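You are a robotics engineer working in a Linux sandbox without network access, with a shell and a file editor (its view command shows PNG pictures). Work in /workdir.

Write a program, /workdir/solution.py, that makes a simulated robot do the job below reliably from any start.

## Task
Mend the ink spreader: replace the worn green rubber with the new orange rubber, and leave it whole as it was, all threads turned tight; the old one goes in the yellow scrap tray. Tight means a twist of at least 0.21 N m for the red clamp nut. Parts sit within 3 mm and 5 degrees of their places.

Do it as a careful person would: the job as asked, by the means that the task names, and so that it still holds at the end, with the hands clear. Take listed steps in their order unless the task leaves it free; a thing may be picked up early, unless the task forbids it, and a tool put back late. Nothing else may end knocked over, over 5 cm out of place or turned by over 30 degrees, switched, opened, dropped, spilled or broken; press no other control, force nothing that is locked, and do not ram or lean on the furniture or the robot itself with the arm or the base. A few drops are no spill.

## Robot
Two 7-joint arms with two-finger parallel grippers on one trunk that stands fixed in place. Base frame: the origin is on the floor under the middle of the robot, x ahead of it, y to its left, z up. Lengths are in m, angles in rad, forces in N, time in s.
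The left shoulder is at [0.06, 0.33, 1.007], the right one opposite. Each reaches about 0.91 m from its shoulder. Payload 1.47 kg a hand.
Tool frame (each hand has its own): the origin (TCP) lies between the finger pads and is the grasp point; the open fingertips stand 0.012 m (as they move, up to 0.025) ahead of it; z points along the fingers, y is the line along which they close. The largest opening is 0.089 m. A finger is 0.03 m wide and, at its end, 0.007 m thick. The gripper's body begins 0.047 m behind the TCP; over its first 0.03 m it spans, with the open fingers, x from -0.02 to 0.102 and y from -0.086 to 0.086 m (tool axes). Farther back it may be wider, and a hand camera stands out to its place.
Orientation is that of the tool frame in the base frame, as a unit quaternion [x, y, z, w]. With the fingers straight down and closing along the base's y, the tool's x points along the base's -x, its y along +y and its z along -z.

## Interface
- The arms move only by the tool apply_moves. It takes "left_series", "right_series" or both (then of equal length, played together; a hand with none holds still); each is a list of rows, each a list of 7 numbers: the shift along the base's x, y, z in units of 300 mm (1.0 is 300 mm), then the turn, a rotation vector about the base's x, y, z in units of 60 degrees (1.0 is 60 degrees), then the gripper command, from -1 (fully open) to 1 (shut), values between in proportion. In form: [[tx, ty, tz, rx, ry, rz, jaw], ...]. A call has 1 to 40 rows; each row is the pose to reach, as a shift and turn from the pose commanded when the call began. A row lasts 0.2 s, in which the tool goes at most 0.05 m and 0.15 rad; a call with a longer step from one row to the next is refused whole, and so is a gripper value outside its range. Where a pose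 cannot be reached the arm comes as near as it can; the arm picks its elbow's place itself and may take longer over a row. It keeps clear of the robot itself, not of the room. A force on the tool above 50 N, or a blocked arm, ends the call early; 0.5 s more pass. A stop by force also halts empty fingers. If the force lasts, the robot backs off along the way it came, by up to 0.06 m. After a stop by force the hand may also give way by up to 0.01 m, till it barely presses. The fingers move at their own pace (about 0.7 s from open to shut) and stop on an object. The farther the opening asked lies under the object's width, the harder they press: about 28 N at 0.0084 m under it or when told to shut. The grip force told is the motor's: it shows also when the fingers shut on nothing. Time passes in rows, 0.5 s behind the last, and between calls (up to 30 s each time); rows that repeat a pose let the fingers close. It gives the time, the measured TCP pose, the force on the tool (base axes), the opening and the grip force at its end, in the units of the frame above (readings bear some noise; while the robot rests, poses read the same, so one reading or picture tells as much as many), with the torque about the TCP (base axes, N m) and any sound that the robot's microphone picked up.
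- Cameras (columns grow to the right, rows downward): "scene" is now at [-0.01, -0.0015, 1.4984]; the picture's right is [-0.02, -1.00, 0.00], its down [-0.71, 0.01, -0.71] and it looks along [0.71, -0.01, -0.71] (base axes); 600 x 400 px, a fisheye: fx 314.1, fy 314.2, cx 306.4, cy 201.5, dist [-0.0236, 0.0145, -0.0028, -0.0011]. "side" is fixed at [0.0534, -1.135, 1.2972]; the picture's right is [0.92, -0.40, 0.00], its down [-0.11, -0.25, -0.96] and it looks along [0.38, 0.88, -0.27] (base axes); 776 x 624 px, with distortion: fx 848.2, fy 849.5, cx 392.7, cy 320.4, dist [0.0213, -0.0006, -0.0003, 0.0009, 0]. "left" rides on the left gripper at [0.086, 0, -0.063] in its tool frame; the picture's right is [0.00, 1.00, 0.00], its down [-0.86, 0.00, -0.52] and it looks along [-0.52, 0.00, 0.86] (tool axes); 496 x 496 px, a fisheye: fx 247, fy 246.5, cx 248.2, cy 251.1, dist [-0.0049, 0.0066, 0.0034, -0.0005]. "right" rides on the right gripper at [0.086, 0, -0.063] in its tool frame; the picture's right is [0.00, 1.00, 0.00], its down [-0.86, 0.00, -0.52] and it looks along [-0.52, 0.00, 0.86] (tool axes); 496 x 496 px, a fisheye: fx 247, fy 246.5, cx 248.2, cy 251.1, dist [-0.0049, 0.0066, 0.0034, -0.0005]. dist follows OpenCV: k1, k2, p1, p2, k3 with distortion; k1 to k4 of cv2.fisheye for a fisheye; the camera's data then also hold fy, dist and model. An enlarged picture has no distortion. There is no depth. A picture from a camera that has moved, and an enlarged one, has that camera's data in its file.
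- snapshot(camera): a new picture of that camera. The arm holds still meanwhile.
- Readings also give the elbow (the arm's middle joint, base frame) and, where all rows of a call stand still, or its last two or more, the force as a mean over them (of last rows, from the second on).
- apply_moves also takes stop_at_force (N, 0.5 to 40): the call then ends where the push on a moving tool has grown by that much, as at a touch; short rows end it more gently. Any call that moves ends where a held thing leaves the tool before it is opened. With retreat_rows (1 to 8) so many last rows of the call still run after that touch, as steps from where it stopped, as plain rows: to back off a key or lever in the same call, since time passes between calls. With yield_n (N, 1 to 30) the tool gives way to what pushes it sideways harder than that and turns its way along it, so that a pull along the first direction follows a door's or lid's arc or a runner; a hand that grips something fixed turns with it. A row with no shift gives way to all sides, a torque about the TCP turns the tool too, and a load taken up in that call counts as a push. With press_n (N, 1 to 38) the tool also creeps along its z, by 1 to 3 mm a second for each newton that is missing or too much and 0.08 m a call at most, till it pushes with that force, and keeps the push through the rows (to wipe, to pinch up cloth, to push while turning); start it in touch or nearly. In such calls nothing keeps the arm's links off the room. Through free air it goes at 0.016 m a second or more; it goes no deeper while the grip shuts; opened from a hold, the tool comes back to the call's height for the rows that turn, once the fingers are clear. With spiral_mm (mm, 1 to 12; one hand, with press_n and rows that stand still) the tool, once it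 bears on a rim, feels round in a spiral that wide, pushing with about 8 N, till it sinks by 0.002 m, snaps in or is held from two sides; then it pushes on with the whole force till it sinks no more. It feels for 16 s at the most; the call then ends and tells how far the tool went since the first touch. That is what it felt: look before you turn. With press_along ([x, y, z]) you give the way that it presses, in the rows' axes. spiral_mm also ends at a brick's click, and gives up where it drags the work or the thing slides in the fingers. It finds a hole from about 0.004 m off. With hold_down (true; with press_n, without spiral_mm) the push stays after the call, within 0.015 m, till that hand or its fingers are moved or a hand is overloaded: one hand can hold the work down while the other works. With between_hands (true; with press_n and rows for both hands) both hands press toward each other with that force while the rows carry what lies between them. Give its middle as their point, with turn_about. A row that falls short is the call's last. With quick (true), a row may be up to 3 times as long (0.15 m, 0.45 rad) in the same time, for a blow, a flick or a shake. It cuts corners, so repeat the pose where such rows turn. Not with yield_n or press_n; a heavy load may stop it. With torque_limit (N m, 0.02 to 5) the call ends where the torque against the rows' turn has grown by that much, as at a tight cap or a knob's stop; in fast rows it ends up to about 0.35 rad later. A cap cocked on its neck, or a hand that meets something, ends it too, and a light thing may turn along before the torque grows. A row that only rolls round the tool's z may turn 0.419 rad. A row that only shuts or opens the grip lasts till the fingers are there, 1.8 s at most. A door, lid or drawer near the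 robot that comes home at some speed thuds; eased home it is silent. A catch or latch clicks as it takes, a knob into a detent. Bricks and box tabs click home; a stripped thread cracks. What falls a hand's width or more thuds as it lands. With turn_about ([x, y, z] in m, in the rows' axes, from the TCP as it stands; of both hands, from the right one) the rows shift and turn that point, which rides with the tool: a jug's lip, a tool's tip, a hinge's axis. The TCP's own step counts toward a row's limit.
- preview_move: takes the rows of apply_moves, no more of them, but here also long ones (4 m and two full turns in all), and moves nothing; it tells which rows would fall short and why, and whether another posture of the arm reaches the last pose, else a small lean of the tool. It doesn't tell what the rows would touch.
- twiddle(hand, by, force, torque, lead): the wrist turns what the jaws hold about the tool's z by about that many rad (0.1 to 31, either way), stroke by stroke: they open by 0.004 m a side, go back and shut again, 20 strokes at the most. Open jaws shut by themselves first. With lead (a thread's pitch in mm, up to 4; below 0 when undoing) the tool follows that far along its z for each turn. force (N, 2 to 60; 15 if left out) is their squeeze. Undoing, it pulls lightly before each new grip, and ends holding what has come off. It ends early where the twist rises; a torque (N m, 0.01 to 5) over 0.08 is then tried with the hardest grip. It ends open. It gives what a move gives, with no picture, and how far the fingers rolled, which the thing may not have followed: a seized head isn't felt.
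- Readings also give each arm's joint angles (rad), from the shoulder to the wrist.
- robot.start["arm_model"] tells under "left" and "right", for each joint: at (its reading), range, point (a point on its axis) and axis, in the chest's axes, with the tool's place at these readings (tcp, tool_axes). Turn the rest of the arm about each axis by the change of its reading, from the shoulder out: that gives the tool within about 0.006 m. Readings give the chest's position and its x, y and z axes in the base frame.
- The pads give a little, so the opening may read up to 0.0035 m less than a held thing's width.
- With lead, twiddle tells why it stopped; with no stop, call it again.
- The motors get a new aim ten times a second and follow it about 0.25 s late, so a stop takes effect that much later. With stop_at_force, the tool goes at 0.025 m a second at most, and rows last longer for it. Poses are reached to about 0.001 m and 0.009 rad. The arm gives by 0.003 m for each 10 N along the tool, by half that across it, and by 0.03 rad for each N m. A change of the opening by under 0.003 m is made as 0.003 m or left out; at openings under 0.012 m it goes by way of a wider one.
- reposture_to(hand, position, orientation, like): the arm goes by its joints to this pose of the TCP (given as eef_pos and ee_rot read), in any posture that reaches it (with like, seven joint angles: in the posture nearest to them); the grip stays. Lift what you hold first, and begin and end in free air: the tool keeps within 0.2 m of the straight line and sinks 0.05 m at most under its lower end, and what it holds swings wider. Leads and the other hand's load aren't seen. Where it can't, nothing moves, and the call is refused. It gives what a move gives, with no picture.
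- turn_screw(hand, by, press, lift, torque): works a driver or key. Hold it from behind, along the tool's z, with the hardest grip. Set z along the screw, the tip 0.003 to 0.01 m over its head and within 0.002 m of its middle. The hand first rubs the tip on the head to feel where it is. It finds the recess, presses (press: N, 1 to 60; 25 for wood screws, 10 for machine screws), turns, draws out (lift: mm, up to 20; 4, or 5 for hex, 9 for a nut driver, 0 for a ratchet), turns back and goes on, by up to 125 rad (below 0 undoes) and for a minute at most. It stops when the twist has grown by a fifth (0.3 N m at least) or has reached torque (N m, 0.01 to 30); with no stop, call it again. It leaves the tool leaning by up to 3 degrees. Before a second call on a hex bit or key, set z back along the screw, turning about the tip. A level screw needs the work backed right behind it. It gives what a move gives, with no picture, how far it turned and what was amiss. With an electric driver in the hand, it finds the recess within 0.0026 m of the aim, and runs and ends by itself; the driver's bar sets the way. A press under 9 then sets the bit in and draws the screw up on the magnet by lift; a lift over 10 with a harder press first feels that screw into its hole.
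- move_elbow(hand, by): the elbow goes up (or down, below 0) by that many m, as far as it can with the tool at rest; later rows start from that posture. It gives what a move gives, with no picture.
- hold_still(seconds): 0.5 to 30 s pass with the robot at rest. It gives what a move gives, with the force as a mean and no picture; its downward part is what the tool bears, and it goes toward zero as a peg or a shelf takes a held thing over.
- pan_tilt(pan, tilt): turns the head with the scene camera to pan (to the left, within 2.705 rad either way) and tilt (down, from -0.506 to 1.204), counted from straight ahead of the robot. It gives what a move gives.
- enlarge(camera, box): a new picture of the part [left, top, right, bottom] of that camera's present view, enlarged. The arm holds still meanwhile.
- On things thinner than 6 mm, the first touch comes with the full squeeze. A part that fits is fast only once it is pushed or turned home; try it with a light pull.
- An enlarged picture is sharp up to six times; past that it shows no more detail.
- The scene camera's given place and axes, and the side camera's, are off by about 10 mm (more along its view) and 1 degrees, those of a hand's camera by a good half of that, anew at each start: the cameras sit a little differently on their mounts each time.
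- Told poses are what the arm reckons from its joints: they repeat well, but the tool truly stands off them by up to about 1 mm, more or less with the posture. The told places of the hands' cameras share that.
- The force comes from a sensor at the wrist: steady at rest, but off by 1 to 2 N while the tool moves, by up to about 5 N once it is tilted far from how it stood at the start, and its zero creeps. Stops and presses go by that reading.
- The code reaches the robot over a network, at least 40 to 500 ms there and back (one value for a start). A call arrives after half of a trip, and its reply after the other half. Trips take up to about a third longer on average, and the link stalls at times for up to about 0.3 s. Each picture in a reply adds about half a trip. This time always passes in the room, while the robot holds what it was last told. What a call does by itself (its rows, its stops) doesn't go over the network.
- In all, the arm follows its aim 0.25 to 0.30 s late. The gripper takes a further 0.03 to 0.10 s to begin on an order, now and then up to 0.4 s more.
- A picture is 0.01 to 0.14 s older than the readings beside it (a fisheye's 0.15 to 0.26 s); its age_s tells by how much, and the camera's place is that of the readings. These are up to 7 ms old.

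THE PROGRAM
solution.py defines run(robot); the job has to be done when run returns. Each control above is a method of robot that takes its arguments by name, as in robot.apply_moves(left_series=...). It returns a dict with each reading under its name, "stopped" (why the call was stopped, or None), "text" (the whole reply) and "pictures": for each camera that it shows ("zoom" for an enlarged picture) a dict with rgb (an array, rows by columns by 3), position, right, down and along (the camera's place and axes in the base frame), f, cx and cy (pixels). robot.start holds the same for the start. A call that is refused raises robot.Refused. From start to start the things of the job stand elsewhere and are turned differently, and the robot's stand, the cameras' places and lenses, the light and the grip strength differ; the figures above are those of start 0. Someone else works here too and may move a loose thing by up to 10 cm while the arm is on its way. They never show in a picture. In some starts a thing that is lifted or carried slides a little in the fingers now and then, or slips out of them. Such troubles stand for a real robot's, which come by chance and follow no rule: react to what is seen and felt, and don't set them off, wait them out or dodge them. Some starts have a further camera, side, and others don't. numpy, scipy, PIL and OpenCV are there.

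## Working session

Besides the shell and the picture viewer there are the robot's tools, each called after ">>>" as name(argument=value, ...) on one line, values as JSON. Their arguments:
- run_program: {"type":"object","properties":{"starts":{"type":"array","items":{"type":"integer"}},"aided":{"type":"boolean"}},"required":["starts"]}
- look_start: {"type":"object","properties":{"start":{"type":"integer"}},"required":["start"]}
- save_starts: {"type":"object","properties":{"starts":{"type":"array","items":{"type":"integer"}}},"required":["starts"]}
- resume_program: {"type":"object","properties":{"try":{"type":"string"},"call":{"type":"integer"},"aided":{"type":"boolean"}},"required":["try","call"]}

Start 0 reads:
clock: 0.0
left_eef_pos: [0.3619, 0.1497, 1.1498]
left_ee_rot: [0.0, 1.0, 0.0, 0.0]
left_wrist_force: [0.0, 0.0, 0.0]
left_torque: [0.0, 0.0, 0.0]
left_width: 0.0888
left_grasp_force: 0.1
left_joint angles: [1.337, -0.487, -0.56, 1.887, -0.251, 1.674, -2.337]
left_elbow: [0.065, 0.431, 1.2868]
right_eef_pos: [0.3423, -0.1886, 1.1607]
right_ee_rot: [0.0, 1.0, 0.001, 0.0]
right_wrist_force: [0.0, 0.0, 0.0]
right_torque: [0.0, 0.0, 0.0]
right_width: 0.0888
right_grasp_force: 0.1
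right_joint angles: [1.176, -0.574, -0.454, 1.934, -0.241, 1.73, -2.391]
right_elbow: [0.0351, -0.449, 1.2792]
chest position: [0.0, -0.0001, 1.007]
chest axes: [[1.0, -0.0002, 0.0], [0.0002, 1.0, 0.0], [0.0, 0.0, 1.0]]
head pan, tilt: [-0.016, 0.785]
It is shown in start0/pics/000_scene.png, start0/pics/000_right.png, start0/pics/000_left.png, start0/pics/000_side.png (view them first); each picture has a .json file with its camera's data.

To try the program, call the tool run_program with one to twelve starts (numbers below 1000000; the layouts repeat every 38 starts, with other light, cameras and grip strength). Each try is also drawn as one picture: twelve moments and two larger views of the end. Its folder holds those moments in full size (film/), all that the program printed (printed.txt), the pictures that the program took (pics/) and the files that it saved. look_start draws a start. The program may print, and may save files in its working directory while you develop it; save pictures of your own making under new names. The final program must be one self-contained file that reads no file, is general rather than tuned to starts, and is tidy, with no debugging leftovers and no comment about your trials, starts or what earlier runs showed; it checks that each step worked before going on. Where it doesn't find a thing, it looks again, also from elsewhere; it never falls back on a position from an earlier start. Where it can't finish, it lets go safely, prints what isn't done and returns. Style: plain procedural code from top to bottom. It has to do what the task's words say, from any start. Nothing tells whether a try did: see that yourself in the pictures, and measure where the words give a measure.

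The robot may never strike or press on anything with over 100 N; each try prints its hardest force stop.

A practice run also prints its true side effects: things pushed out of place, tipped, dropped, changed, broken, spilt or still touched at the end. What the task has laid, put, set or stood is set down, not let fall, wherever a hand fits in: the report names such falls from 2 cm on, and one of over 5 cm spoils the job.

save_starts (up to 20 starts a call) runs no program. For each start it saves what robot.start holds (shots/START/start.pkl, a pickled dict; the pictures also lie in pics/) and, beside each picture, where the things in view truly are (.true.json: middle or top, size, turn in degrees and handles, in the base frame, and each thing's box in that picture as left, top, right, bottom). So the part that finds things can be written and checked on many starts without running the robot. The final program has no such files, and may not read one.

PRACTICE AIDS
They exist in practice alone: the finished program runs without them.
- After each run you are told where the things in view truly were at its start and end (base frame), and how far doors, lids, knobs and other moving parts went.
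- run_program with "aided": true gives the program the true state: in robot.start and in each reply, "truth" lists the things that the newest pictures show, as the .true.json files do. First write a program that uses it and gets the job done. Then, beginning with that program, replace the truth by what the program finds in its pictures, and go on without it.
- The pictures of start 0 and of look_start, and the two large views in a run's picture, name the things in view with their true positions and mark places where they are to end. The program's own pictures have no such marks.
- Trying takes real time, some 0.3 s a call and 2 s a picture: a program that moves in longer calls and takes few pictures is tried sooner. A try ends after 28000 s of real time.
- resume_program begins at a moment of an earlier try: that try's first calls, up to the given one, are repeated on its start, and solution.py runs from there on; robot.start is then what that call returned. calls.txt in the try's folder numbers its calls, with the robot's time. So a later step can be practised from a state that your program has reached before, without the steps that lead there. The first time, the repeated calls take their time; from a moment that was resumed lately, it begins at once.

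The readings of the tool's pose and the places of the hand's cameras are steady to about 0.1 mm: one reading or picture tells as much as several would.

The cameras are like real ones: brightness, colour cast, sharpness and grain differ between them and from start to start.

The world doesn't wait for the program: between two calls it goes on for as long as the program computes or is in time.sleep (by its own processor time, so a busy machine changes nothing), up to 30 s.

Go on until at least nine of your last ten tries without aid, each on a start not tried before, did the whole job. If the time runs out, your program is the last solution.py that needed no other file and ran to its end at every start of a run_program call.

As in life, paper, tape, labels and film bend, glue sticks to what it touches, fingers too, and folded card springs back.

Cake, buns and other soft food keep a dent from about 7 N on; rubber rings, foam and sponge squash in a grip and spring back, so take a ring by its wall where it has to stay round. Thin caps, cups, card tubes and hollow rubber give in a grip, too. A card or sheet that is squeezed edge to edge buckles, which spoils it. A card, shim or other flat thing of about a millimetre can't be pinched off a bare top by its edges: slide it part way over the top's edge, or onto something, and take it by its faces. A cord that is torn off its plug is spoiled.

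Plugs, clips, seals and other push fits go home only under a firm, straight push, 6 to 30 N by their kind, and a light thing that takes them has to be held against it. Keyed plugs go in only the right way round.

```bash
cd /workdir; ls -laR . | head -50; cat start0/pics/*.json; nproc; free -g; python3 -c "import cv2, scipy, numpy; print(cv2.__version__, scipy.__version__, numpy.__version__)"
```

```text
.:
total 16
drwxr-xr-x  4 agent agent 4096 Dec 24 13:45 .
drwxr-xr-x 22 root  root  4096 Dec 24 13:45 ..
drwxr-xr-x  2 agent agent 4096 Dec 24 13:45 pics
drwxr-xr-x  3 agent agent 4096 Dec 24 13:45 start0

./pics:
total 8
drwxr-xr-x 2 agent agent 4096 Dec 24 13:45 .
drwxr-xr-x 4 agent agent 4096 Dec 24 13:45 ..

./start0:
total 12
drwxr-xr-x 3 agent agent 4096 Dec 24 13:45 .
drwxr-xr-x 4 agent agent 4096 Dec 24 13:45 ..
drwxr-xr-x 2 agent agent 4096 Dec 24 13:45 pics

./start0/pics:
total 1672
drwxr-xr-x 2 agent agent   4096 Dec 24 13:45 .
drwxr-xr-x 3 agent agent   4096 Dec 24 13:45 ..
-rw-r--r-- 1 agent agent    270 Jan  1  1970 000_left.json
-rw-r--r-- 1 agent agent 338374 Jan  1  1970 000_left.png
-rw-r--r-- 1 agent agent    273 Jan  1  1970 000_right.json
-rw-r--r-- 1 agent agent 308319 Jan  1  1970 000_right.png
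-rw-r--r-- 1 agent agent    276 Jan  1  1970 000_scene.json
-rw-r--r-- 1 agent agent 325555 Jan  1  1970 000_scene.png
-rw-r--r-- 1 agent agent    276 Jan  1  1970 000_side.json
-rw-r--r-- 1 agent agent 706848 Jan  1  1970 000_side.png
{"position": [0.2757, 0.1506, 1.2124], "right": [0.0003, 1.0, -0.0006], "down": [0.8562, 0.0, 0.5166], "along": [0.5166, -0.0006, -0.8562], "f": 247.0, "cx": 248.2, "cy": 251.1, "fy": 246.5, "dist": [-0.0049, 0.0066, 0.0034, -0.0005], "model": "fisheye", "age_s": 0.152}{"position": [0.2575, -0.1887, 1.2253], "right": [0.0005, 1.0, 0.0017], "down": [0.8563, -0.0013, 0.5165], "along": [0.5165, 0.0012, -0.8562], "f": 247.0, "cx": 248.2, "cy": 251.1, "fy": 246.5, "dist": [-0.0049, 0.0066, 0.0034, -0.0005], "model": "fisheye", "age_s": 0.167}{"position": [-0.01, -0.0015, 1.4984], "right": [-0.0158, -0.9999, 0.0], "down": [-0.7072, 0.0112, -0.707], "along": [0.7069, -0.0112, -0.7072], "f": 314.1, "cx": 306.4, "cy": 201.5, "fy": 314.2, "dist": [-0.0236, 0.0145, -0.0028, -0.0011], "model": "fisheye", "age_s": 0.187}{"position": [0.0534, -1.135, 1.2972], "right": [0.9182, -0.3961, 0.0], "down": [-0.1061, -0.2461, -0.9634], "along": [0.3816, 0.8846, -0.268], "f": 848.2, "cx": 392.7, "cy": 320.4, "fy": 849.5, "dist": [0.0213, -0.0006, -0.0003, 0.0009, 0], "model": "radial", "age_s": 0.081}2
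               total        used        free      shared  buff/cache   available
Mem:               3           0           3           0           0           3
Swap:              0           0           0
4.12.0 1.16.1 2.3.5
```

View /workdir/start0/pics/000_scene.png

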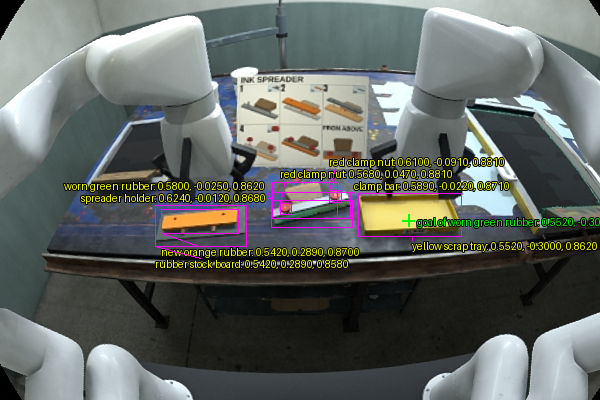

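View /workdir/start0/pics/000_right.png

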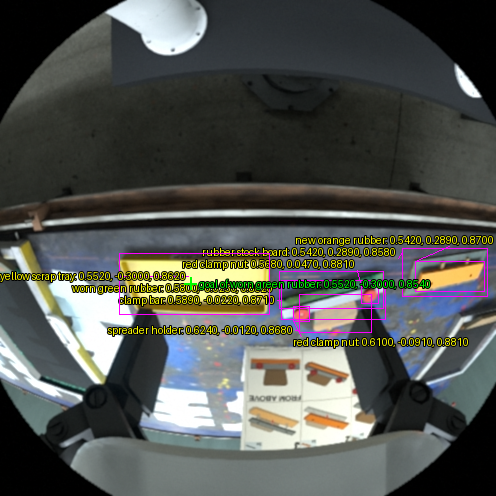

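View /workdir/start0/pics/000_left.png

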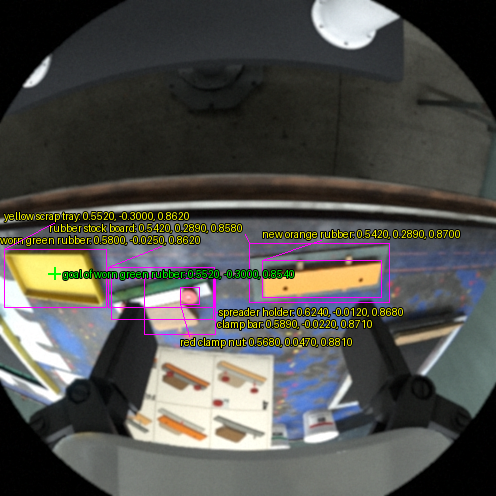

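View /workdir/start0/pics/000_side.png

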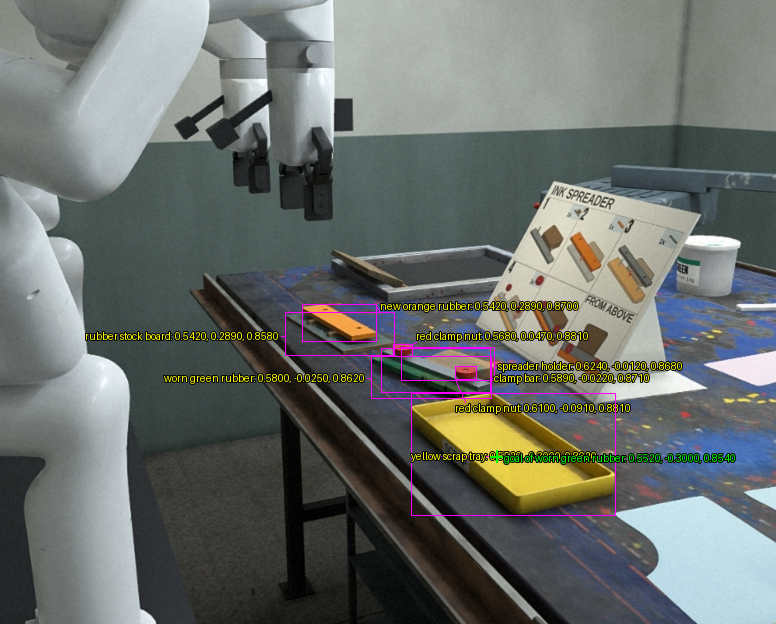

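>>> save_starts(starts=[0,1,2,3,4,5,6,7,8,9,10,11,12,13,14,15,16,17,18,19])

```text
shots/0: start.pkl, pics/000_scene.true.json, pics/000_right.true.json, pics/000_left.true.json, pics/000_side.true.json
shots/1: start.pkl, pics/000_scene.true.json, pics/000_right.true.json, pics/000_left.true.json, pics/000_side.true.json
shots/2: start.pkl, pics/000_scene.true.json, pics/000_right.true.json, pics/000_left.true.json, pics/000_side.true.json
shots/3: start.pkl, pics/000_scene.true.json, pics/000_right.true.json, pics/000_left.true.json, pics/000_side.true.json
shots/4: start.pkl, pics/000_scene.true.json, pics/000_right.true.json, pics/000_left.true.json, pics/000_side.true.json
shots/5: start.pkl, pics/000_scene.true.json, pics/000_right.true.json, pics/000_left.true.json, pics/000_side.true.json
shots/6: start.pkl, pics/000_scene.true.json, pics/000_right.true.json, pics/000_left.true.json, pics/000_side.true.json
shots/7: start.pkl, pics/000_scene.true.json, pics/000_right.true.json, pics/000_left.true.json, pics/000_side.true.json
shots/8: start.pkl, pics/000_scene.true.json, pics/000_right.true.json, pics/000_left.true.json, pics/000_side.true.json
shots/9: start.pkl, pics/000_scene.true.json, pics/000_right.true.json, pics/000_left.true.json, pics/000_side.true.json
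shots/10: start.pkl, pics/000_scene.true.json, pics/000_right.true.json, pics/000_left.true.json, pics/000_side.true.json
shots/11: start.pkl, pics/000_scene.true.json, pics/000_right.true.json, pics/000_left.true.json, pics/000_side.true.json
shots/12: start.pkl, pics/000_scene.true.json, pics/000_right.true.json, pics/000_left.true.json, pics/000_side.true.json
shots/13: start.pkl, pics/000_scene.true.json, pics/000_right.true.json, pics/000_left.true.json, pics/000_side.true.json
shots/14: start.pkl, pics/000_scene.true.json, pics/000_right.true.json, pics/000_left.true.json, pics/000_side.true.json
shots/15: start.pkl, pics/000_scene.true.json, pics/000_right.true.json, pics/000_left.true.json, pics/000_side.true.json
shots/16: start.pkl, pics/000_scene.true.json, pics/000_right.true.json, pics/000_left.true.json, pics/000_side.true.json
shots/17: start.pkl, pics/000_scene.true.json, pics/000_right.true.json, pics/000_left.true.json, pics/000_side.true.json
shots/18: start.pkl, pics/000_scene.true.json, pics/000_right.true.json, pics/000_left.true.json, pics/000_side.true.json
shots/19: start.pkl, pics/000_scene.true.json, pics/000_right.true.json, pics/000_left.true.json, pics/000_side.true.json
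```

>>> save_starts(starts=[20,21,22,23,24,25,26,27,28,29,30,31,32,33,34,35,36,37])

```text
shots/20: start.pkl, pics/000_scene.true.json, pics/000_right.true.json, pics/000_left.true.json, pics/000_side.true.json
shots/21: start.pkl, pics/000_scene.true.json, pics/000_right.true.json, pics/000_left.true.json, pics/000_side.true.json
shots/22: start.pkl, pics/000_scene.true.json, pics/000_right.true.json, pics/000_left.true.json, pics/000_side.true.json
shots/23: start.pkl, pics/000_scene.true.json, pics/000_right.true.json, pics/000_left.true.json, pics/000_side.true.json
shots/24: start.pkl, pics/000_scene.true.json, pics/000_right.true.json, pics/000_left.true.json, pics/000_side.true.json
shots/25: start.pkl, pics/000_scene.true.json, pics/000_right.true.json, pics/000_left.true.json, pics/000_side.true.json
shots/26: start.pkl, pics/000_scene.true.json, pics/000_right.true.json, pics/000_left.true.json, pics/000_side.true.json
shots/27: start.pkl, pics/000_scene.true.json, pics/000_right.true.json, pics/000_left.true.json, pics/000_side.true.json
shots/28: start.pkl, pics/000_scene.true.json, pics/000_right.true.json, pics/000_left.true.json, pics/000_side.true.json
shots/29: start.pkl, pics/000_scene.true.json, pics/000_right.true.json, pics/000_left.true.json, pics/000_side.true.json
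shots/30: start.pkl, pics/000_scene.true.json, pics/000_right.true.json, pics/000_left.true.json, pics/000_side.true.json
shots/31: start.pkl, pics/000_scene.true.json, pics/000_right.true.json, pics/000_left.true.json, pics/000_side.true.json
shots/32: start.pkl, pics/000_scene.true.json, pics/000_right.true.json, pics/000_left.true.json, pics/000_side.true.json
shots/33: start.pkl, pics/000_scene.true.json, pics/000_right.true.json, pics/000_left.true.json, pics/000_side.true.json
shots/34: start.pkl, pics/000_scene.true.json, pics/000_right.true.json, pics/000_left.true.json, pics/000_side.true.json
shots/35: start.pkl, pics/000_scene.true.json, pics/000_right.true.json, pics/000_left.true.json, pics/000_side.true.json
shots/36: start.pkl, pics/000_scene.true.json, pics/000_right.true.json, pics/000_left.true.json, pics/000_side.true.json
shots/37: start.pkl, pics/000_scene.true.json, pics/000_right.true.json, pics/000_left.true.json, pics/000_side.true.json
```

```bash
cd /workdir; ls shots/0 shots/0/pics shots/1/pics; cat shots/0/pics/000_scene.true.json; python3 -c "
import pickle
s=pickle.load(open('shots/0/start.pkl','rb'))
for k,v in s.items():
    if k=='pictures':
        for c,p in v.items(): print(c,{a:(b if a!='rgb' else b.shape) for a,b in p.items()})
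    else: print(k,repr(v))
"
```

```text
shots/0:
pics
start.pkl

shots/0/pics:
000_left.json
000_left.png
000_left.true.json
000_right.json
000_right.png
000_right.true.json
000_scene.json
000_scene.png
000_scene.true.json
000_side.json
000_side.png
000_side.true.json

shots/1/pics:
000_left.json
000_left.png
000_left.true.json
000_right.json
000_right.png
000_right.true.json
000_scene.json
000_scene.png
000_scene.true.json
000_side.json
000_side.png
000_side.true.json
{"time_s": 0.0, "things": [{"name": "spreader holder", "centre": [0.624, -0.012, 0.868], "size": [0.22, 0.103, 0.037], "yaw": -73.0, "tilt": 0, "foot_top_z": [0.85, 0.887], "box": [272, 182, 337, 218]}, {"name": "new orange rubber", "centre": [0.542, 0.289, 0.87], "size": [0.22, 0.048, 0.009], "yaw": -84.0, "tilt": 0, "foot_top_z": [0.866, 0.875], "box": [161, 209, 238, 233]}, {"name": "clamp bar", "centre": [0.589, -0.022, 0.871], "size": [0.22, 0.026, 0.008], "yaw": -73.0, "tilt": 0, "foot_top_z": [0.867, 0.875], "box": [271, 192, 350, 218]}, {"name": "red clamp nut", "centre": [0.568, 0.047, 0.881], "size": [0.032, 0.032, 0.013], "yaw": -73.0, "tilt": 0, "foot_top_z": [0.875, 0.888], "box": [280, 203, 291, 214]}, {"name": "red clamp nut", "centre": [0.61, -0.091, 0.881], "size": [0.032, 0.032, 0.013], "yaw": -73.0, "tilt": 0, "foot_top_z": [0.875, 0.888], "box": [329, 190, 341, 202]}, {"name": "worn green rubber", "centre": [0.58, -0.025, 0.862], "size": [0.22, 0.048, 0.009], "yaw": -73.0, "tilt": 0, "foot_top_z": [0.858, 0.867], "box": [271, 200, 352, 227]}, {"name": "scrap", "top": [0.552, -0.3, 0.854], "size": [0.272, 0.122], "yaw": -90.0}, {"name": "rubber stock board", "centre": [0.542, 0.289, 0.858], "size": [0.26, 0.1, 0.016], "yaw": -84.0, "tilt": 0, "foot_top_z": [0.85, 0.866], "box": [155, 205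, 246, 246]}, {"name": "yellow scrap tray", "centre": [0.552, -0.3, 0.862], "size": [0.28, 0.13, 0.025], "yaw": -90.0, "tilt": 0, "foot_top_z": [0.85, 0.875], "box": [358, 193, 461, 236]}]}stopped None
text 'clock: 0.0\nleft_eef_pos: [0.3619, 0.1497, 1.1498]\nleft_ee_rot: [0.0, 1.0, 0.0, 0.0]\nleft_wrist_force: [0.0, 0.0, 0.0]\nleft_torque: [0.0, 0.0, 0.0]\nleft_width: 0.0888\nleft_grasp_force: 0.1\nleft_joint angles: [1.337, -0.487, -0.56, 1.887, -0.251, 1.674, -2.337]\nleft_elbow: [0.065, 0.431, 1.2868]\nright_eef_pos: [0.3423, -0.1886, 1.1607]\nright_ee_rot: [0.0, 1.0, 0.001, 0.0]\nright_wrist_force: [0.0, 0.0, 0.0]\nright_torque: [0.0, 0.0, 0.0]\nright_width: 0.0888\nright_grasp_force: 0.1\nright_joint angles: [1.176, -0.574, -0.454, 1.934, -0.241, 1.73, -2.391]\nright_elbow: [0.0351, -0.449, 1.2792]\nchest position: [0.0, -0.0001, 1.007]\nchest axes: [[1.0, -0.0002, 0.0], [0.0002, 1.0, 0.0], [0.0, 0.0, 1.0]]\nhead pan, tilt: [-0.016, 0.785]'
clock 0.0
left_eef_pos [0.3619, 0.1497, 1.1498]
left_ee_rot [0.0, 1.0, 0.0, 0.0]
left_wrist_force [0.0, 0.0, 0.0]
left_torque [0.0, 0.0, 0.0]
left_width 0.0888
left_grasp_force 0.1
left_joint angles [1.337, -0.487, -0.56, 1.887, -0.251, 1.674, -2.337]
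left_elbow [0.065, 0.431, 1.2868]
right_eef_pos [0.3423, -0.1886, 1.1607]
right_ee_rot [0.0, 1.0, 0.001, 0.0]
right_wrist_force [0.0, 0.0, 0.0]
right_torque [0.0, 0.0, 0.0]
right_width 0.0888
right_grasp_force 0.1
right_joint angles [1.176, -0.574, -0.454, 1.934, -0.241, 1.73, -2.391]
right_elbow [0.0351, -0.449, 1.2792]
chest position [0.0, -0.0001, 1.007]
chest axes [[1.0, -0.0002, 0.0], [0.0002, 1.0, 0.0], [0.0, 0.0, 1.0]]
head pan, tilt [-0.016, 0.785]
scene {'position': array([-0.01  , -0.0015,  1.4984]), 'right': array([-0.0158, -0.9999,  0.    ]), 'down': array([-0.7072,  0.0112, -0.707 ]), 'along': array([ 0.7069, -0.0112, -0.7072]), 'f': 314.1, 'cx': 306.4, 'cy': 201.5, 'fy': 314.2, 'dist': array([-0.0236,  0.0145, -0.0028, -0.0011]), 'model': 'fisheye', 'age_s': 0.187, 'rgb': (400, 600, 3)}
right {'position': array([ 0.2575, -0.1887,  1.2253]), 'right': array([5.0e-04, 1.0e+00, 1.7e-03]), 'down': array([ 0.8563, -0.0013,  0.5165]), 'along': array([ 0.5165,  0.0012, -0.8562]), 'f': 247.0, 'cx': 248.2, 'cy': 251.1, 'fy': 246.5, 'dist': array([-0.0049,  0.0066,  0.0034, -0.0005]), 'model': 'fisheye', 'age_s': 0.167, 'rgb': (496, 496, 3)}
left {'position': array([0.2757, 0.1506, 1.2124]), 'right': array([ 3.e-04,  1.e+00, -6.e-04]), 'down': array([0.8562, 0.    , 0.5166]), 'along': array([ 5.166e-01, -6.000e-04, -8.562e-01]), 'f': 247.0, 'cx': 248.2, 'cy': 251.1, 'fy': 246.5, 'dist': array([-0.0049,  0.0066,  0.0034, -0.0005]), 'model': 'fisheye', 'age_s': 0.152, 'rgb': (496, 496, 3)}
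side {'position': array([ 0.0534, -1.135 ,  1.2972]), 'right': array([ 0.9182, -0.3961,  0.    ]), 'down': array([-0.1061, -0.2461, -0.9634]), 'along': array([ 0.3816,  0.8846, -0.268 ]), 'f': 848.2, 'cx': 392.7, 'cy': 320.4, 'fy': 849.5, 'dist': array([ 0.0213, -0.0006, -0.0003,  0.0009,  0.    ]), 'model': 'radial', 'age_s': 0.081, 'rgb': (624, 776, 3)}
arm_model {'left': {'at': [1.33762, -0.4866, -0.55973, 1.8867, -0.2522, 1.6736, -2.3363], 'range': [[-3.05433, 3.05433], [-2.02458, 2.05949], [-3.05433, 3.05433], [-0.05236, 3.15905], [-3.05433, 3.05433], [-1.65806, 3.10669], [-3.05433, 3.05433]], 'point': [[0.06, 0.33, 0.0], [0.06, 0.33, 0.0], [0.0283, 0.4633, 0.259], [0.0646, 0.4315, 0.2798], [0.3092, 0.2047, 0.3894], [0.3092, 0.2047, 0.3894], [0.3618, 0.1499, 0.2924]], 'axis': [[0.0, 0.0, -1.0], [0.9729, 0.231, 0.0], [0.108, -0.4549, -0.884], [0.716, 0.6524, -0.2483], [-0.6891, 0.7174, -0.1021], [0.7212, 0.6927, -0.0001], [0.0004, -0.0003, 1.0]], 'slides': [False, False, False, False, False, False, False], 'tcp': [0.3618, 0.1499, 0.1426], 'tool_axes': [[-1.0, 0.0002, 0.0004], [0.0002, 1.0, 0.0003], [-0.0004, 0.0003, -1.0]]}, 'right': {'at': [1.17705, -0.57439, -0.45361, 1.9333, -0.24138, 1.72945, -2.3918], 'range': [[-3.05433, 3.05433], [-2.02458, 2.05949], [-3.05433, 3.05433], [-0.05236, 3.15905], [-3.05433, 3.05433], [-1.65806, 3.10669], [-3.05433, 3.05433]], 'point': [[0.06, -0.33, 0.0], [0.06, -0.33, 0.0], [-0.0011, -0.477, 0.246], [0.0354, -0.4493, 0.2716], [0.287, -0.2408, 0.4003], [0.287, -0.2408, 0.4003], [0.3425, -0.1888, 0.3034]], 'axis': [[0.0, 0.0, 1.0], [-0.9235, 0.3837, 0.0], [-0.2085, -0.5018, 0.8395], [-0.689, 0.6846, 0.2381], [0.723, 0.6724, 0.1589], [-0.6813, 0.732, 0.0022], [-0.0008, 0.0022, -1.0]], 'slides': [False, False, False, False, False, False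, False], 'tcp': [0.3424, -0.1885, 0.1536], 'tool_axes': [[-1.0, 0.0002, 0.0008], [0.0002, 1.0, 0.0022], [-0.0008, 0.0022, -1.0]]}}
```

```bash
cd /workdir; python3 -c "
import pickle,json,numpy as np
for i in range(38):
    s=pickle.load(open(f'shots/{i}/start.pkl','rb'))
    T={}
    for c in ['scene','left','right','side']:
        try:t=json.load(open(f'shots/{i}/pics/000_{c}.true.json'))['things']
        except: continue
        for x in t:
            T.setdefault((x['name'],tuple(x.get('centre',x.get('top')))),x)
    print(i,list(s['pictures']), s['left_eef_pos'], s['right_eef_pos'], s['chest position'], s['head pan, tilt'])
    for k,x in T.items():
        if x['name']!='scrap': print('    ',x['name'],k[1],x['size'],x['yaw'])
" > layouts.txt; head -120 layouts.txt
```

```text
0 ['scene', 'right', 'left', 'side'] [0.3619, 0.1497, 1.1498] [0.3423, -0.1886, 1.1607] [0.0, -0.0001, 1.007] [-0.016, 0.785]
     spreader holder (0.624, -0.012, 0.868) [0.22, 0.103, 0.037] -73.0
     new orange rubber (0.542, 0.289, 0.87) [0.22, 0.048, 0.009] -84.0
     clamp bar (0.589, -0.022, 0.871) [0.22, 0.026, 0.008] -73.0
     red clamp nut (0.568, 0.047, 0.881) [0.032, 0.032, 0.013] -73.0
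     red clamp nut (0.61, -0.091, 0.881) [0.032, 0.032, 0.013] -73.0
     worn green rubber (0.58, -0.025, 0.862) [0.22, 0.048, 0.009] -73.0
     rubber stock board (0.542, 0.289, 0.858) [0.26, 0.1, 0.016] -84.0
     yellow scrap tray (0.552, -0.3, 0.862) [0.28, 0.13, 0.025] -90.0
1 ['scene', 'right', 'left', 'side'] [0.3923, 0.2457, 1.1068] [0.3565, -0.1624, 1.146] [0.0, -0.0002, 1.0071] [-0.014, 0.944]
     spreader holder (0.657, 0.029, 0.868) [0.22, 0.103, 0.037] -121.0
     new orange rubber (0.612, 0.339, 0.87) [0.22, 0.048, 0.009] -103.0
     clamp bar (0.626, 0.047, 0.871) [0.22, 0.026, 0.008] -121.0
     red clamp nut (0.662, 0.109, 0.881) [0.032, 0.032, 0.013] -121.0
     red clamp nut (0.589, -0.015, 0.881) [0.032, 0.032, 0.013] -121.0
     worn green rubber (0.618, 0.052, 0.862) [0.22, 0.048, 0.009] -121.0
     rubber stock board (0.612, 0.339, 0.858) [0.26, 0.1, 0.016] -103.0
     yellow scrap tray (0.602, -0.25, 0.862) [0.28, 0.13, 0.025] -90.0
2 ['scene', 'right', 'left', 'side'] [0.3212, 0.2241, 1.1826] [0.3829, -0.0822, 1.1483] [0.0001, -0.0001, 1.0072] [0.127, 0.794]
     spreader holder (0.612, 0.074, 0.868) [0.22, 0.103, 0.037] -97.0
     new orange rubber (0.594, 0.377, 0.87) [0.22, 0.048, 0.009] -108.0
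     clamp bar (0.576, 0.078, 0.871) [0.22, 0.026, 0.008] -97.0
     red clamp nut (0.585, 0.15, 0.881) [0.032, 0.032, 0.013] -97.0
     red clamp nut (0.567, 0.007, 0.881) [0.032, 0.032, 0.013] -97.0
     worn green rubber (0.567, 0.08, 0.862) [0.22, 0.048, 0.009] -97.0
     yellow scrap tray (0.602, -0.2, 0.862) [0.28, 0.13, 0.025] -90.0
3 ['scene', 'right', 'left', 'side'] [0.344, 0.1874, 1.1456] [0.3814, -0.0902, 1.0968] [0.0, -0.0001, 1.0069] [0.03, 0.742]
     spreader holder (0.689, 0.04, 0.868) [0.22, 0.103, 0.037] -121.0
     new orange rubber (0.603, 0.332, 0.87) [0.22, 0.048, 0.009] -85.0
     clamp bar (0.658, 0.058, 0.871) [0.22, 0.026, 0.008] -121.0
     red clamp nut (0.695, 0.12, 0.881) [0.032, 0.032, 0.013] -121.0
     red clamp nut (0.621, -0.004, 0.881) [0.032, 0.032, 0.013] -121.0
     worn green rubber (0.65, 0.063, 0.862) [0.22, 0.048, 0.009] -121.0
     yellow scrap tray (0.602, -0.25, 0.862) [0.28, 0.13, 0.025] -90.0
     rubber stock board (0.603, 0.332, 0.858) [0.26, 0.1, 0.016] -85.0
4 ['scene', 'right', 'left', 'side'] [0.375, 0.113, 1.1779] [0.3295, -0.2111, 1.1819] [0.0, -0.0, 1.0071] [-0.003, 0.932]
     spreader holder (0.588, -0.109, 0.868) [0.22, 0.103, 0.037] -100.0
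     new orange rubber (0.562, 0.191, 0.87) [0.22, 0.048, 0.009] -94.0
     clamp bar (0.552, -0.102, 0.871) [0.22, 0.026, 0.008] -100.0
     red clamp nut (0.564, -0.031, 0.881) [0.032, 0.032, 0.013] -100.0
     red clamp nut (0.54, -0.173, 0.881) [0.032, 0.032, 0.013] -100.0
     worn green rubber (0.543, -0.101, 0.862) [0.22, 0.048, 0.009] -100.0
     rubber stock board (0.562, 0.191, 0.858) [0.26, 0.1, 0.016] -94.0
     yellow scrap tray (0.547, -0.393, 0.862) [0.28, 0.13, 0.025] -94.0
5 ['scene', 'right', 'left', 'side'] [0.3811, 0.0894, 1.1757] [0.3328, -0.2067, 1.1795] [-0.0, -0.0001, 1.007] [-0.169, 0.827]
     spreader holder (0.554, -0.065, 0.868) [0.22, 0.103, 0.037] -103.0
     new orange rubber (0.552, 0.229, 0.87) [0.22, 0.048, 0.009] -90.0
     clamp bar (0.519, -0.057, 0.871) [0.22, 0.026, 0.008] -103.0
     red clamp nut (0.536, 0.013, 0.881) [0.032, 0.032, 0.013] -103.0
     red clamp nut (0.502, -0.127, 0.881) [0.032, 0.032, 0.013] -103.0
     worn green rubber (0.51, -0.055, 0.862) [0.22, 0.048, 0.009] -103.0
     rubber stock board (0.552, 0.229, 0.858) [0.26, 0.1, 0.016] -90.0
     yellow scrap tray (0.557, -0.347, 0.862) [0.28, 0.13, 0.025] -85.0
6 ['scene', 'right', 'left', 'side'] [0.3611, 0.1514, 1.1116] [0.3468, -0.1811, 1.1864] [0.0001, 0.0, 1.0073] [0.096, 0.799]
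     spreader holder (0.57, -0.005, 0.868) [0.22, 0.103, 0.037] -87.0
     new orange rubber (0.542, 0.271, 0.87) [0.22, 0.048, 0.009] -88.0
     clamp bar (0.533, -0.007, 0.871) [0.22, 0.026, 0.008] -87.0
     red clamp nut (0.529, 0.065, 0.881) [0.032, 0.032, 0.013] -87.0
     red clamp nut (0.538, -0.079, 0.881) [0.032, 0.032, 0.013] -87.0
     worn green rubber (0.524, -0.007, 0.862) [0.22, 0.048, 0.009] -87.0
     rubber stock board (0.542, 0.271, 0.858) [0.26, 0.1, 0.016] -88.0
     yellow scrap tray (0.57, -0.3, 0.862) [0.28, 0.13, 0.025] -107.0
7 ['scene', 'right', 'left', 'side'] [0.3761, 0.1094, 1.1115] [0.3177, -0.2295, 1.1801] [0.0001, -0.0, 1.007] [-0.166, 0.826]
     spreader holder (0.632, -0.099, 0.868) [0.22, 0.103, 0.037] -62.0
     new orange rubber (0.565, 0.192, 0.87) [0.22, 0.048, 0.009] -78.0
     clamp bar (0.6, -0.116, 0.871) [0.22, 0.026, 0.008] -62.0
     red clamp nut (0.566, -0.053, 0.881) [0.032, 0.032, 0.013] -62.0
     red clamp nut (0.634, -0.179, 0.881) [0.032, 0.032, 0.013] -62.0
     worn green rubber (0.592, -0.12, 0.862) [0.22, 0.048, 0.009] -62.0
     rubber stock board (0.565, 0.192, 0.858) [0.26, 0.1, 0.016] -78.0
     yellow scrap tray (0.54, -0.395, 0.862) [0.28, 0.13, 0.025] -92.0
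8 ['scene', 'right', 'left', 'side'] [0.3845, 0.0741, 1.128] [0.3199, -0.2268, 1.1534] [-0.0002, -0.0003, 1.007] [-0.408, 0.878]
     spreader holder (0.699, -0.09, 0.868) [0.22, 0.103, 0.037] -95.0
     new orange rubber (0.667, 0.182, 0.87) [0.22, 0.048, 0.009] -81.0
     clamp bar (0.663, -0.087, 0.871) [0.22, 0.026, 0.008] -95.0
     red clamp nut (0.669, -0.015, 0.881) [0.032, 0.032, 0.013] -95.0
     red clamp nut (0.656, -0.158, 0.881) [0.032, 0.032, 0.013] -95.0
     worn green rubber (0.654, -0.086, 0.862) [0.22, 0.048, 0.009] -95.0
     rubber stock board (0.667, 0.182, 0.858) [0.26, 0.1, 0.016] -81.0
9 ['scene', 'right', 'left', 'side'] [0.3655, 0.1396, 1.1583] [0.3575, -0.1596, 1.108] [-0.0001, 0.0001, 1.0071] [-0.25, 0.368]
     spreader holder (0.625, -0.025, 0.868) [0.22, 0.103, 0.037] -81.0
     new orange rubber (0.591, 0.28, 0.87) [0.22, 0.048, 0.009] -86.0
     clamp bar (0.589, -0.031, 0.871) [0.22, 0.026, 0.008] -81.0
     red clamp nut (0.578, 0.04, 0.881) [0.032, 0.032, 0.013] -81.0
     red clamp nut (0.601, -0.102, 0.881) [0.032, 0.032, 0.013] -81.0
     worn green rubber (0.58, -0.033, 0.862) [0.22, 0.048, 0.009] -81.0
     yellow scrap tray (0.602, -0.3, 0.862) [0.28, 0.13, 0.025] -90.0
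     rubber stock board (0.591, 0.28, 0.858) [0.26, 0.1, 0.016] -86.0
10 ['scene', 'right', 'left', 'side'] [0.4103, 0.214, 1.1166] [0.3608, -0.1505, 1.0917] [-0.0001, 0.0, 1.0071] [-0.183, 0.902]
     spreader holder (0.663, 0.036, 0.868) [0.22, 0.103, 0.037] -82.0
     new orange rubber (0.673, 0.334, 0.87) [0.22, 0.048, 0.009] -103.0
     clamp bar (0.627, 0.031, 0.871) [0.22, 0.026, 0.008] -82.0
     red clamp nut (0.617, 0.103, 0.881) [0.032, 0.032, 0.013] -82.0
     red clamp nut (0.637, -0.04, 0.881) [0.032, 0.032, 0.013] -82.0
     worn green rubber (0.618, 0.03, 0.862) [0.22, 0.048, 0.009] -82.0
     rubber stock board (0.673, 0.334, 0.858) [0.26, 0.1, 0.016] -103.0
     yellow scrap tray (0.663, -0.247, 0.862) [0.28, 0.13, 0.025] -96.0
11 ['scene', 'right', 'left', 'side'] [0.3694, 0.1281, 1.1393] [0.4243, -0.2672, 1.1357] [-0.0002, -0.0, 1.0071] [-0.421, 0.75]
     spreader holder (0.668, -0.072, 0.868) [0.22, 0.103, 0.037] -86.0
     new orange rubber (0.608, 0.238, 0.87) [0.22, 0.048, 0.009] -89.0
     clamp bar (0.632, -0.075, 0.871) [0.22, 0.026, 0.008] -86.0
     red clamp nut (0.627, -0.003, 0.881) [0.032, 0.032, 0.013] -86.0
     red clamp nut (0.636, -0.147, 0.881) [0.032, 0.032, 0.013] -86.0
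     worn green rubber (0.622, -0.075, 0.862) [0.22, 0.048, 0.009] -86.0
     yellow scrap tray (0.591, -0.345, 0.862) [0.28, 0.13, 0.025] -89.0
     rubber stock board (0.608, 0.238, 0.858) [0.26, 0.1, 0.016] -89.0
12 ['scene', 'right', 'left', 'side'] [0.3713, 0.1247, 1.1988] [0.3483, -0.1784, 1.1379] [-0.0001, -0.0001, 1.0071] [0.031, 0.827]
     spreader holder (0.618, -0.017, 0.868) [0.22, 0.103, 0.037] -108.0
     new orange rubber (0.584, 0.286, 0.87) [0.22, 0.048, 0.009] -95.0
     clamp bar (0.583, -0.006, 0.871) [0.22, 0.026, 0.008] -108.0
     red clamp nut (0.605, 0.062, 0.881) [0.032, 0.032, 0.013] -108.0
     red clamp nut (0.561, -0.075, 0.881) [0.032, 0.032, 0.013] -108.0
     worn green rubber (0.574, -0.003, 0.862) [0.22, 0.048, 0.009] -108.0
     yellow scrap tray (0.602, -0.3, 0.862) [0.28, 0.13, 0.025] -90.0
     rubber stock board (0.584, 0.286, 0.858) [0.26, 0.1, 0.016] -95.0
13 ['scene', 'right', 'left', 'side'] [0.3504, 0.1745, 1.1076] [0.3729, -0.1203, 1.1069] [-0.0002, -0.0001, 1.0069] [-0.105, 1.002]
     spreader holder (0.513, 0.055, 0.868) [0.22, 0.103, 0.037] -90.0
     new orange rubber (0.543, 0.325, 0.87) [0.22, 0.048, 0.009] -92.0
     clamp bar (0.477, 0.055, 0.871) [0.22, 0.026, 0.008] -90.0
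     red clamp nut (0.477, 0.127, 0.881) [0.032, 0.032, 0.013] -90.0
```

```bash
cd /workdir; mkdir -p viz; python3 -c "
from PIL import Image
for k in range(4):
    W=Image.new('RGB',(1800,1600))
    for j in range(12):
        i=k*12+j
        if i<38: W.paste(Image.open(f'shots/{i}/pics/000_scene.png'),((j%3)*600,(j//3)*400))
    W.save(f'viz/scenes{k}.png')
Image.open('shots/0/pics/000_side.png').crop((270,170,720,520)).resize((1350,1050),Image.LANCZOS).save('viz/side0.png')
"
```

```text
(no output)
```

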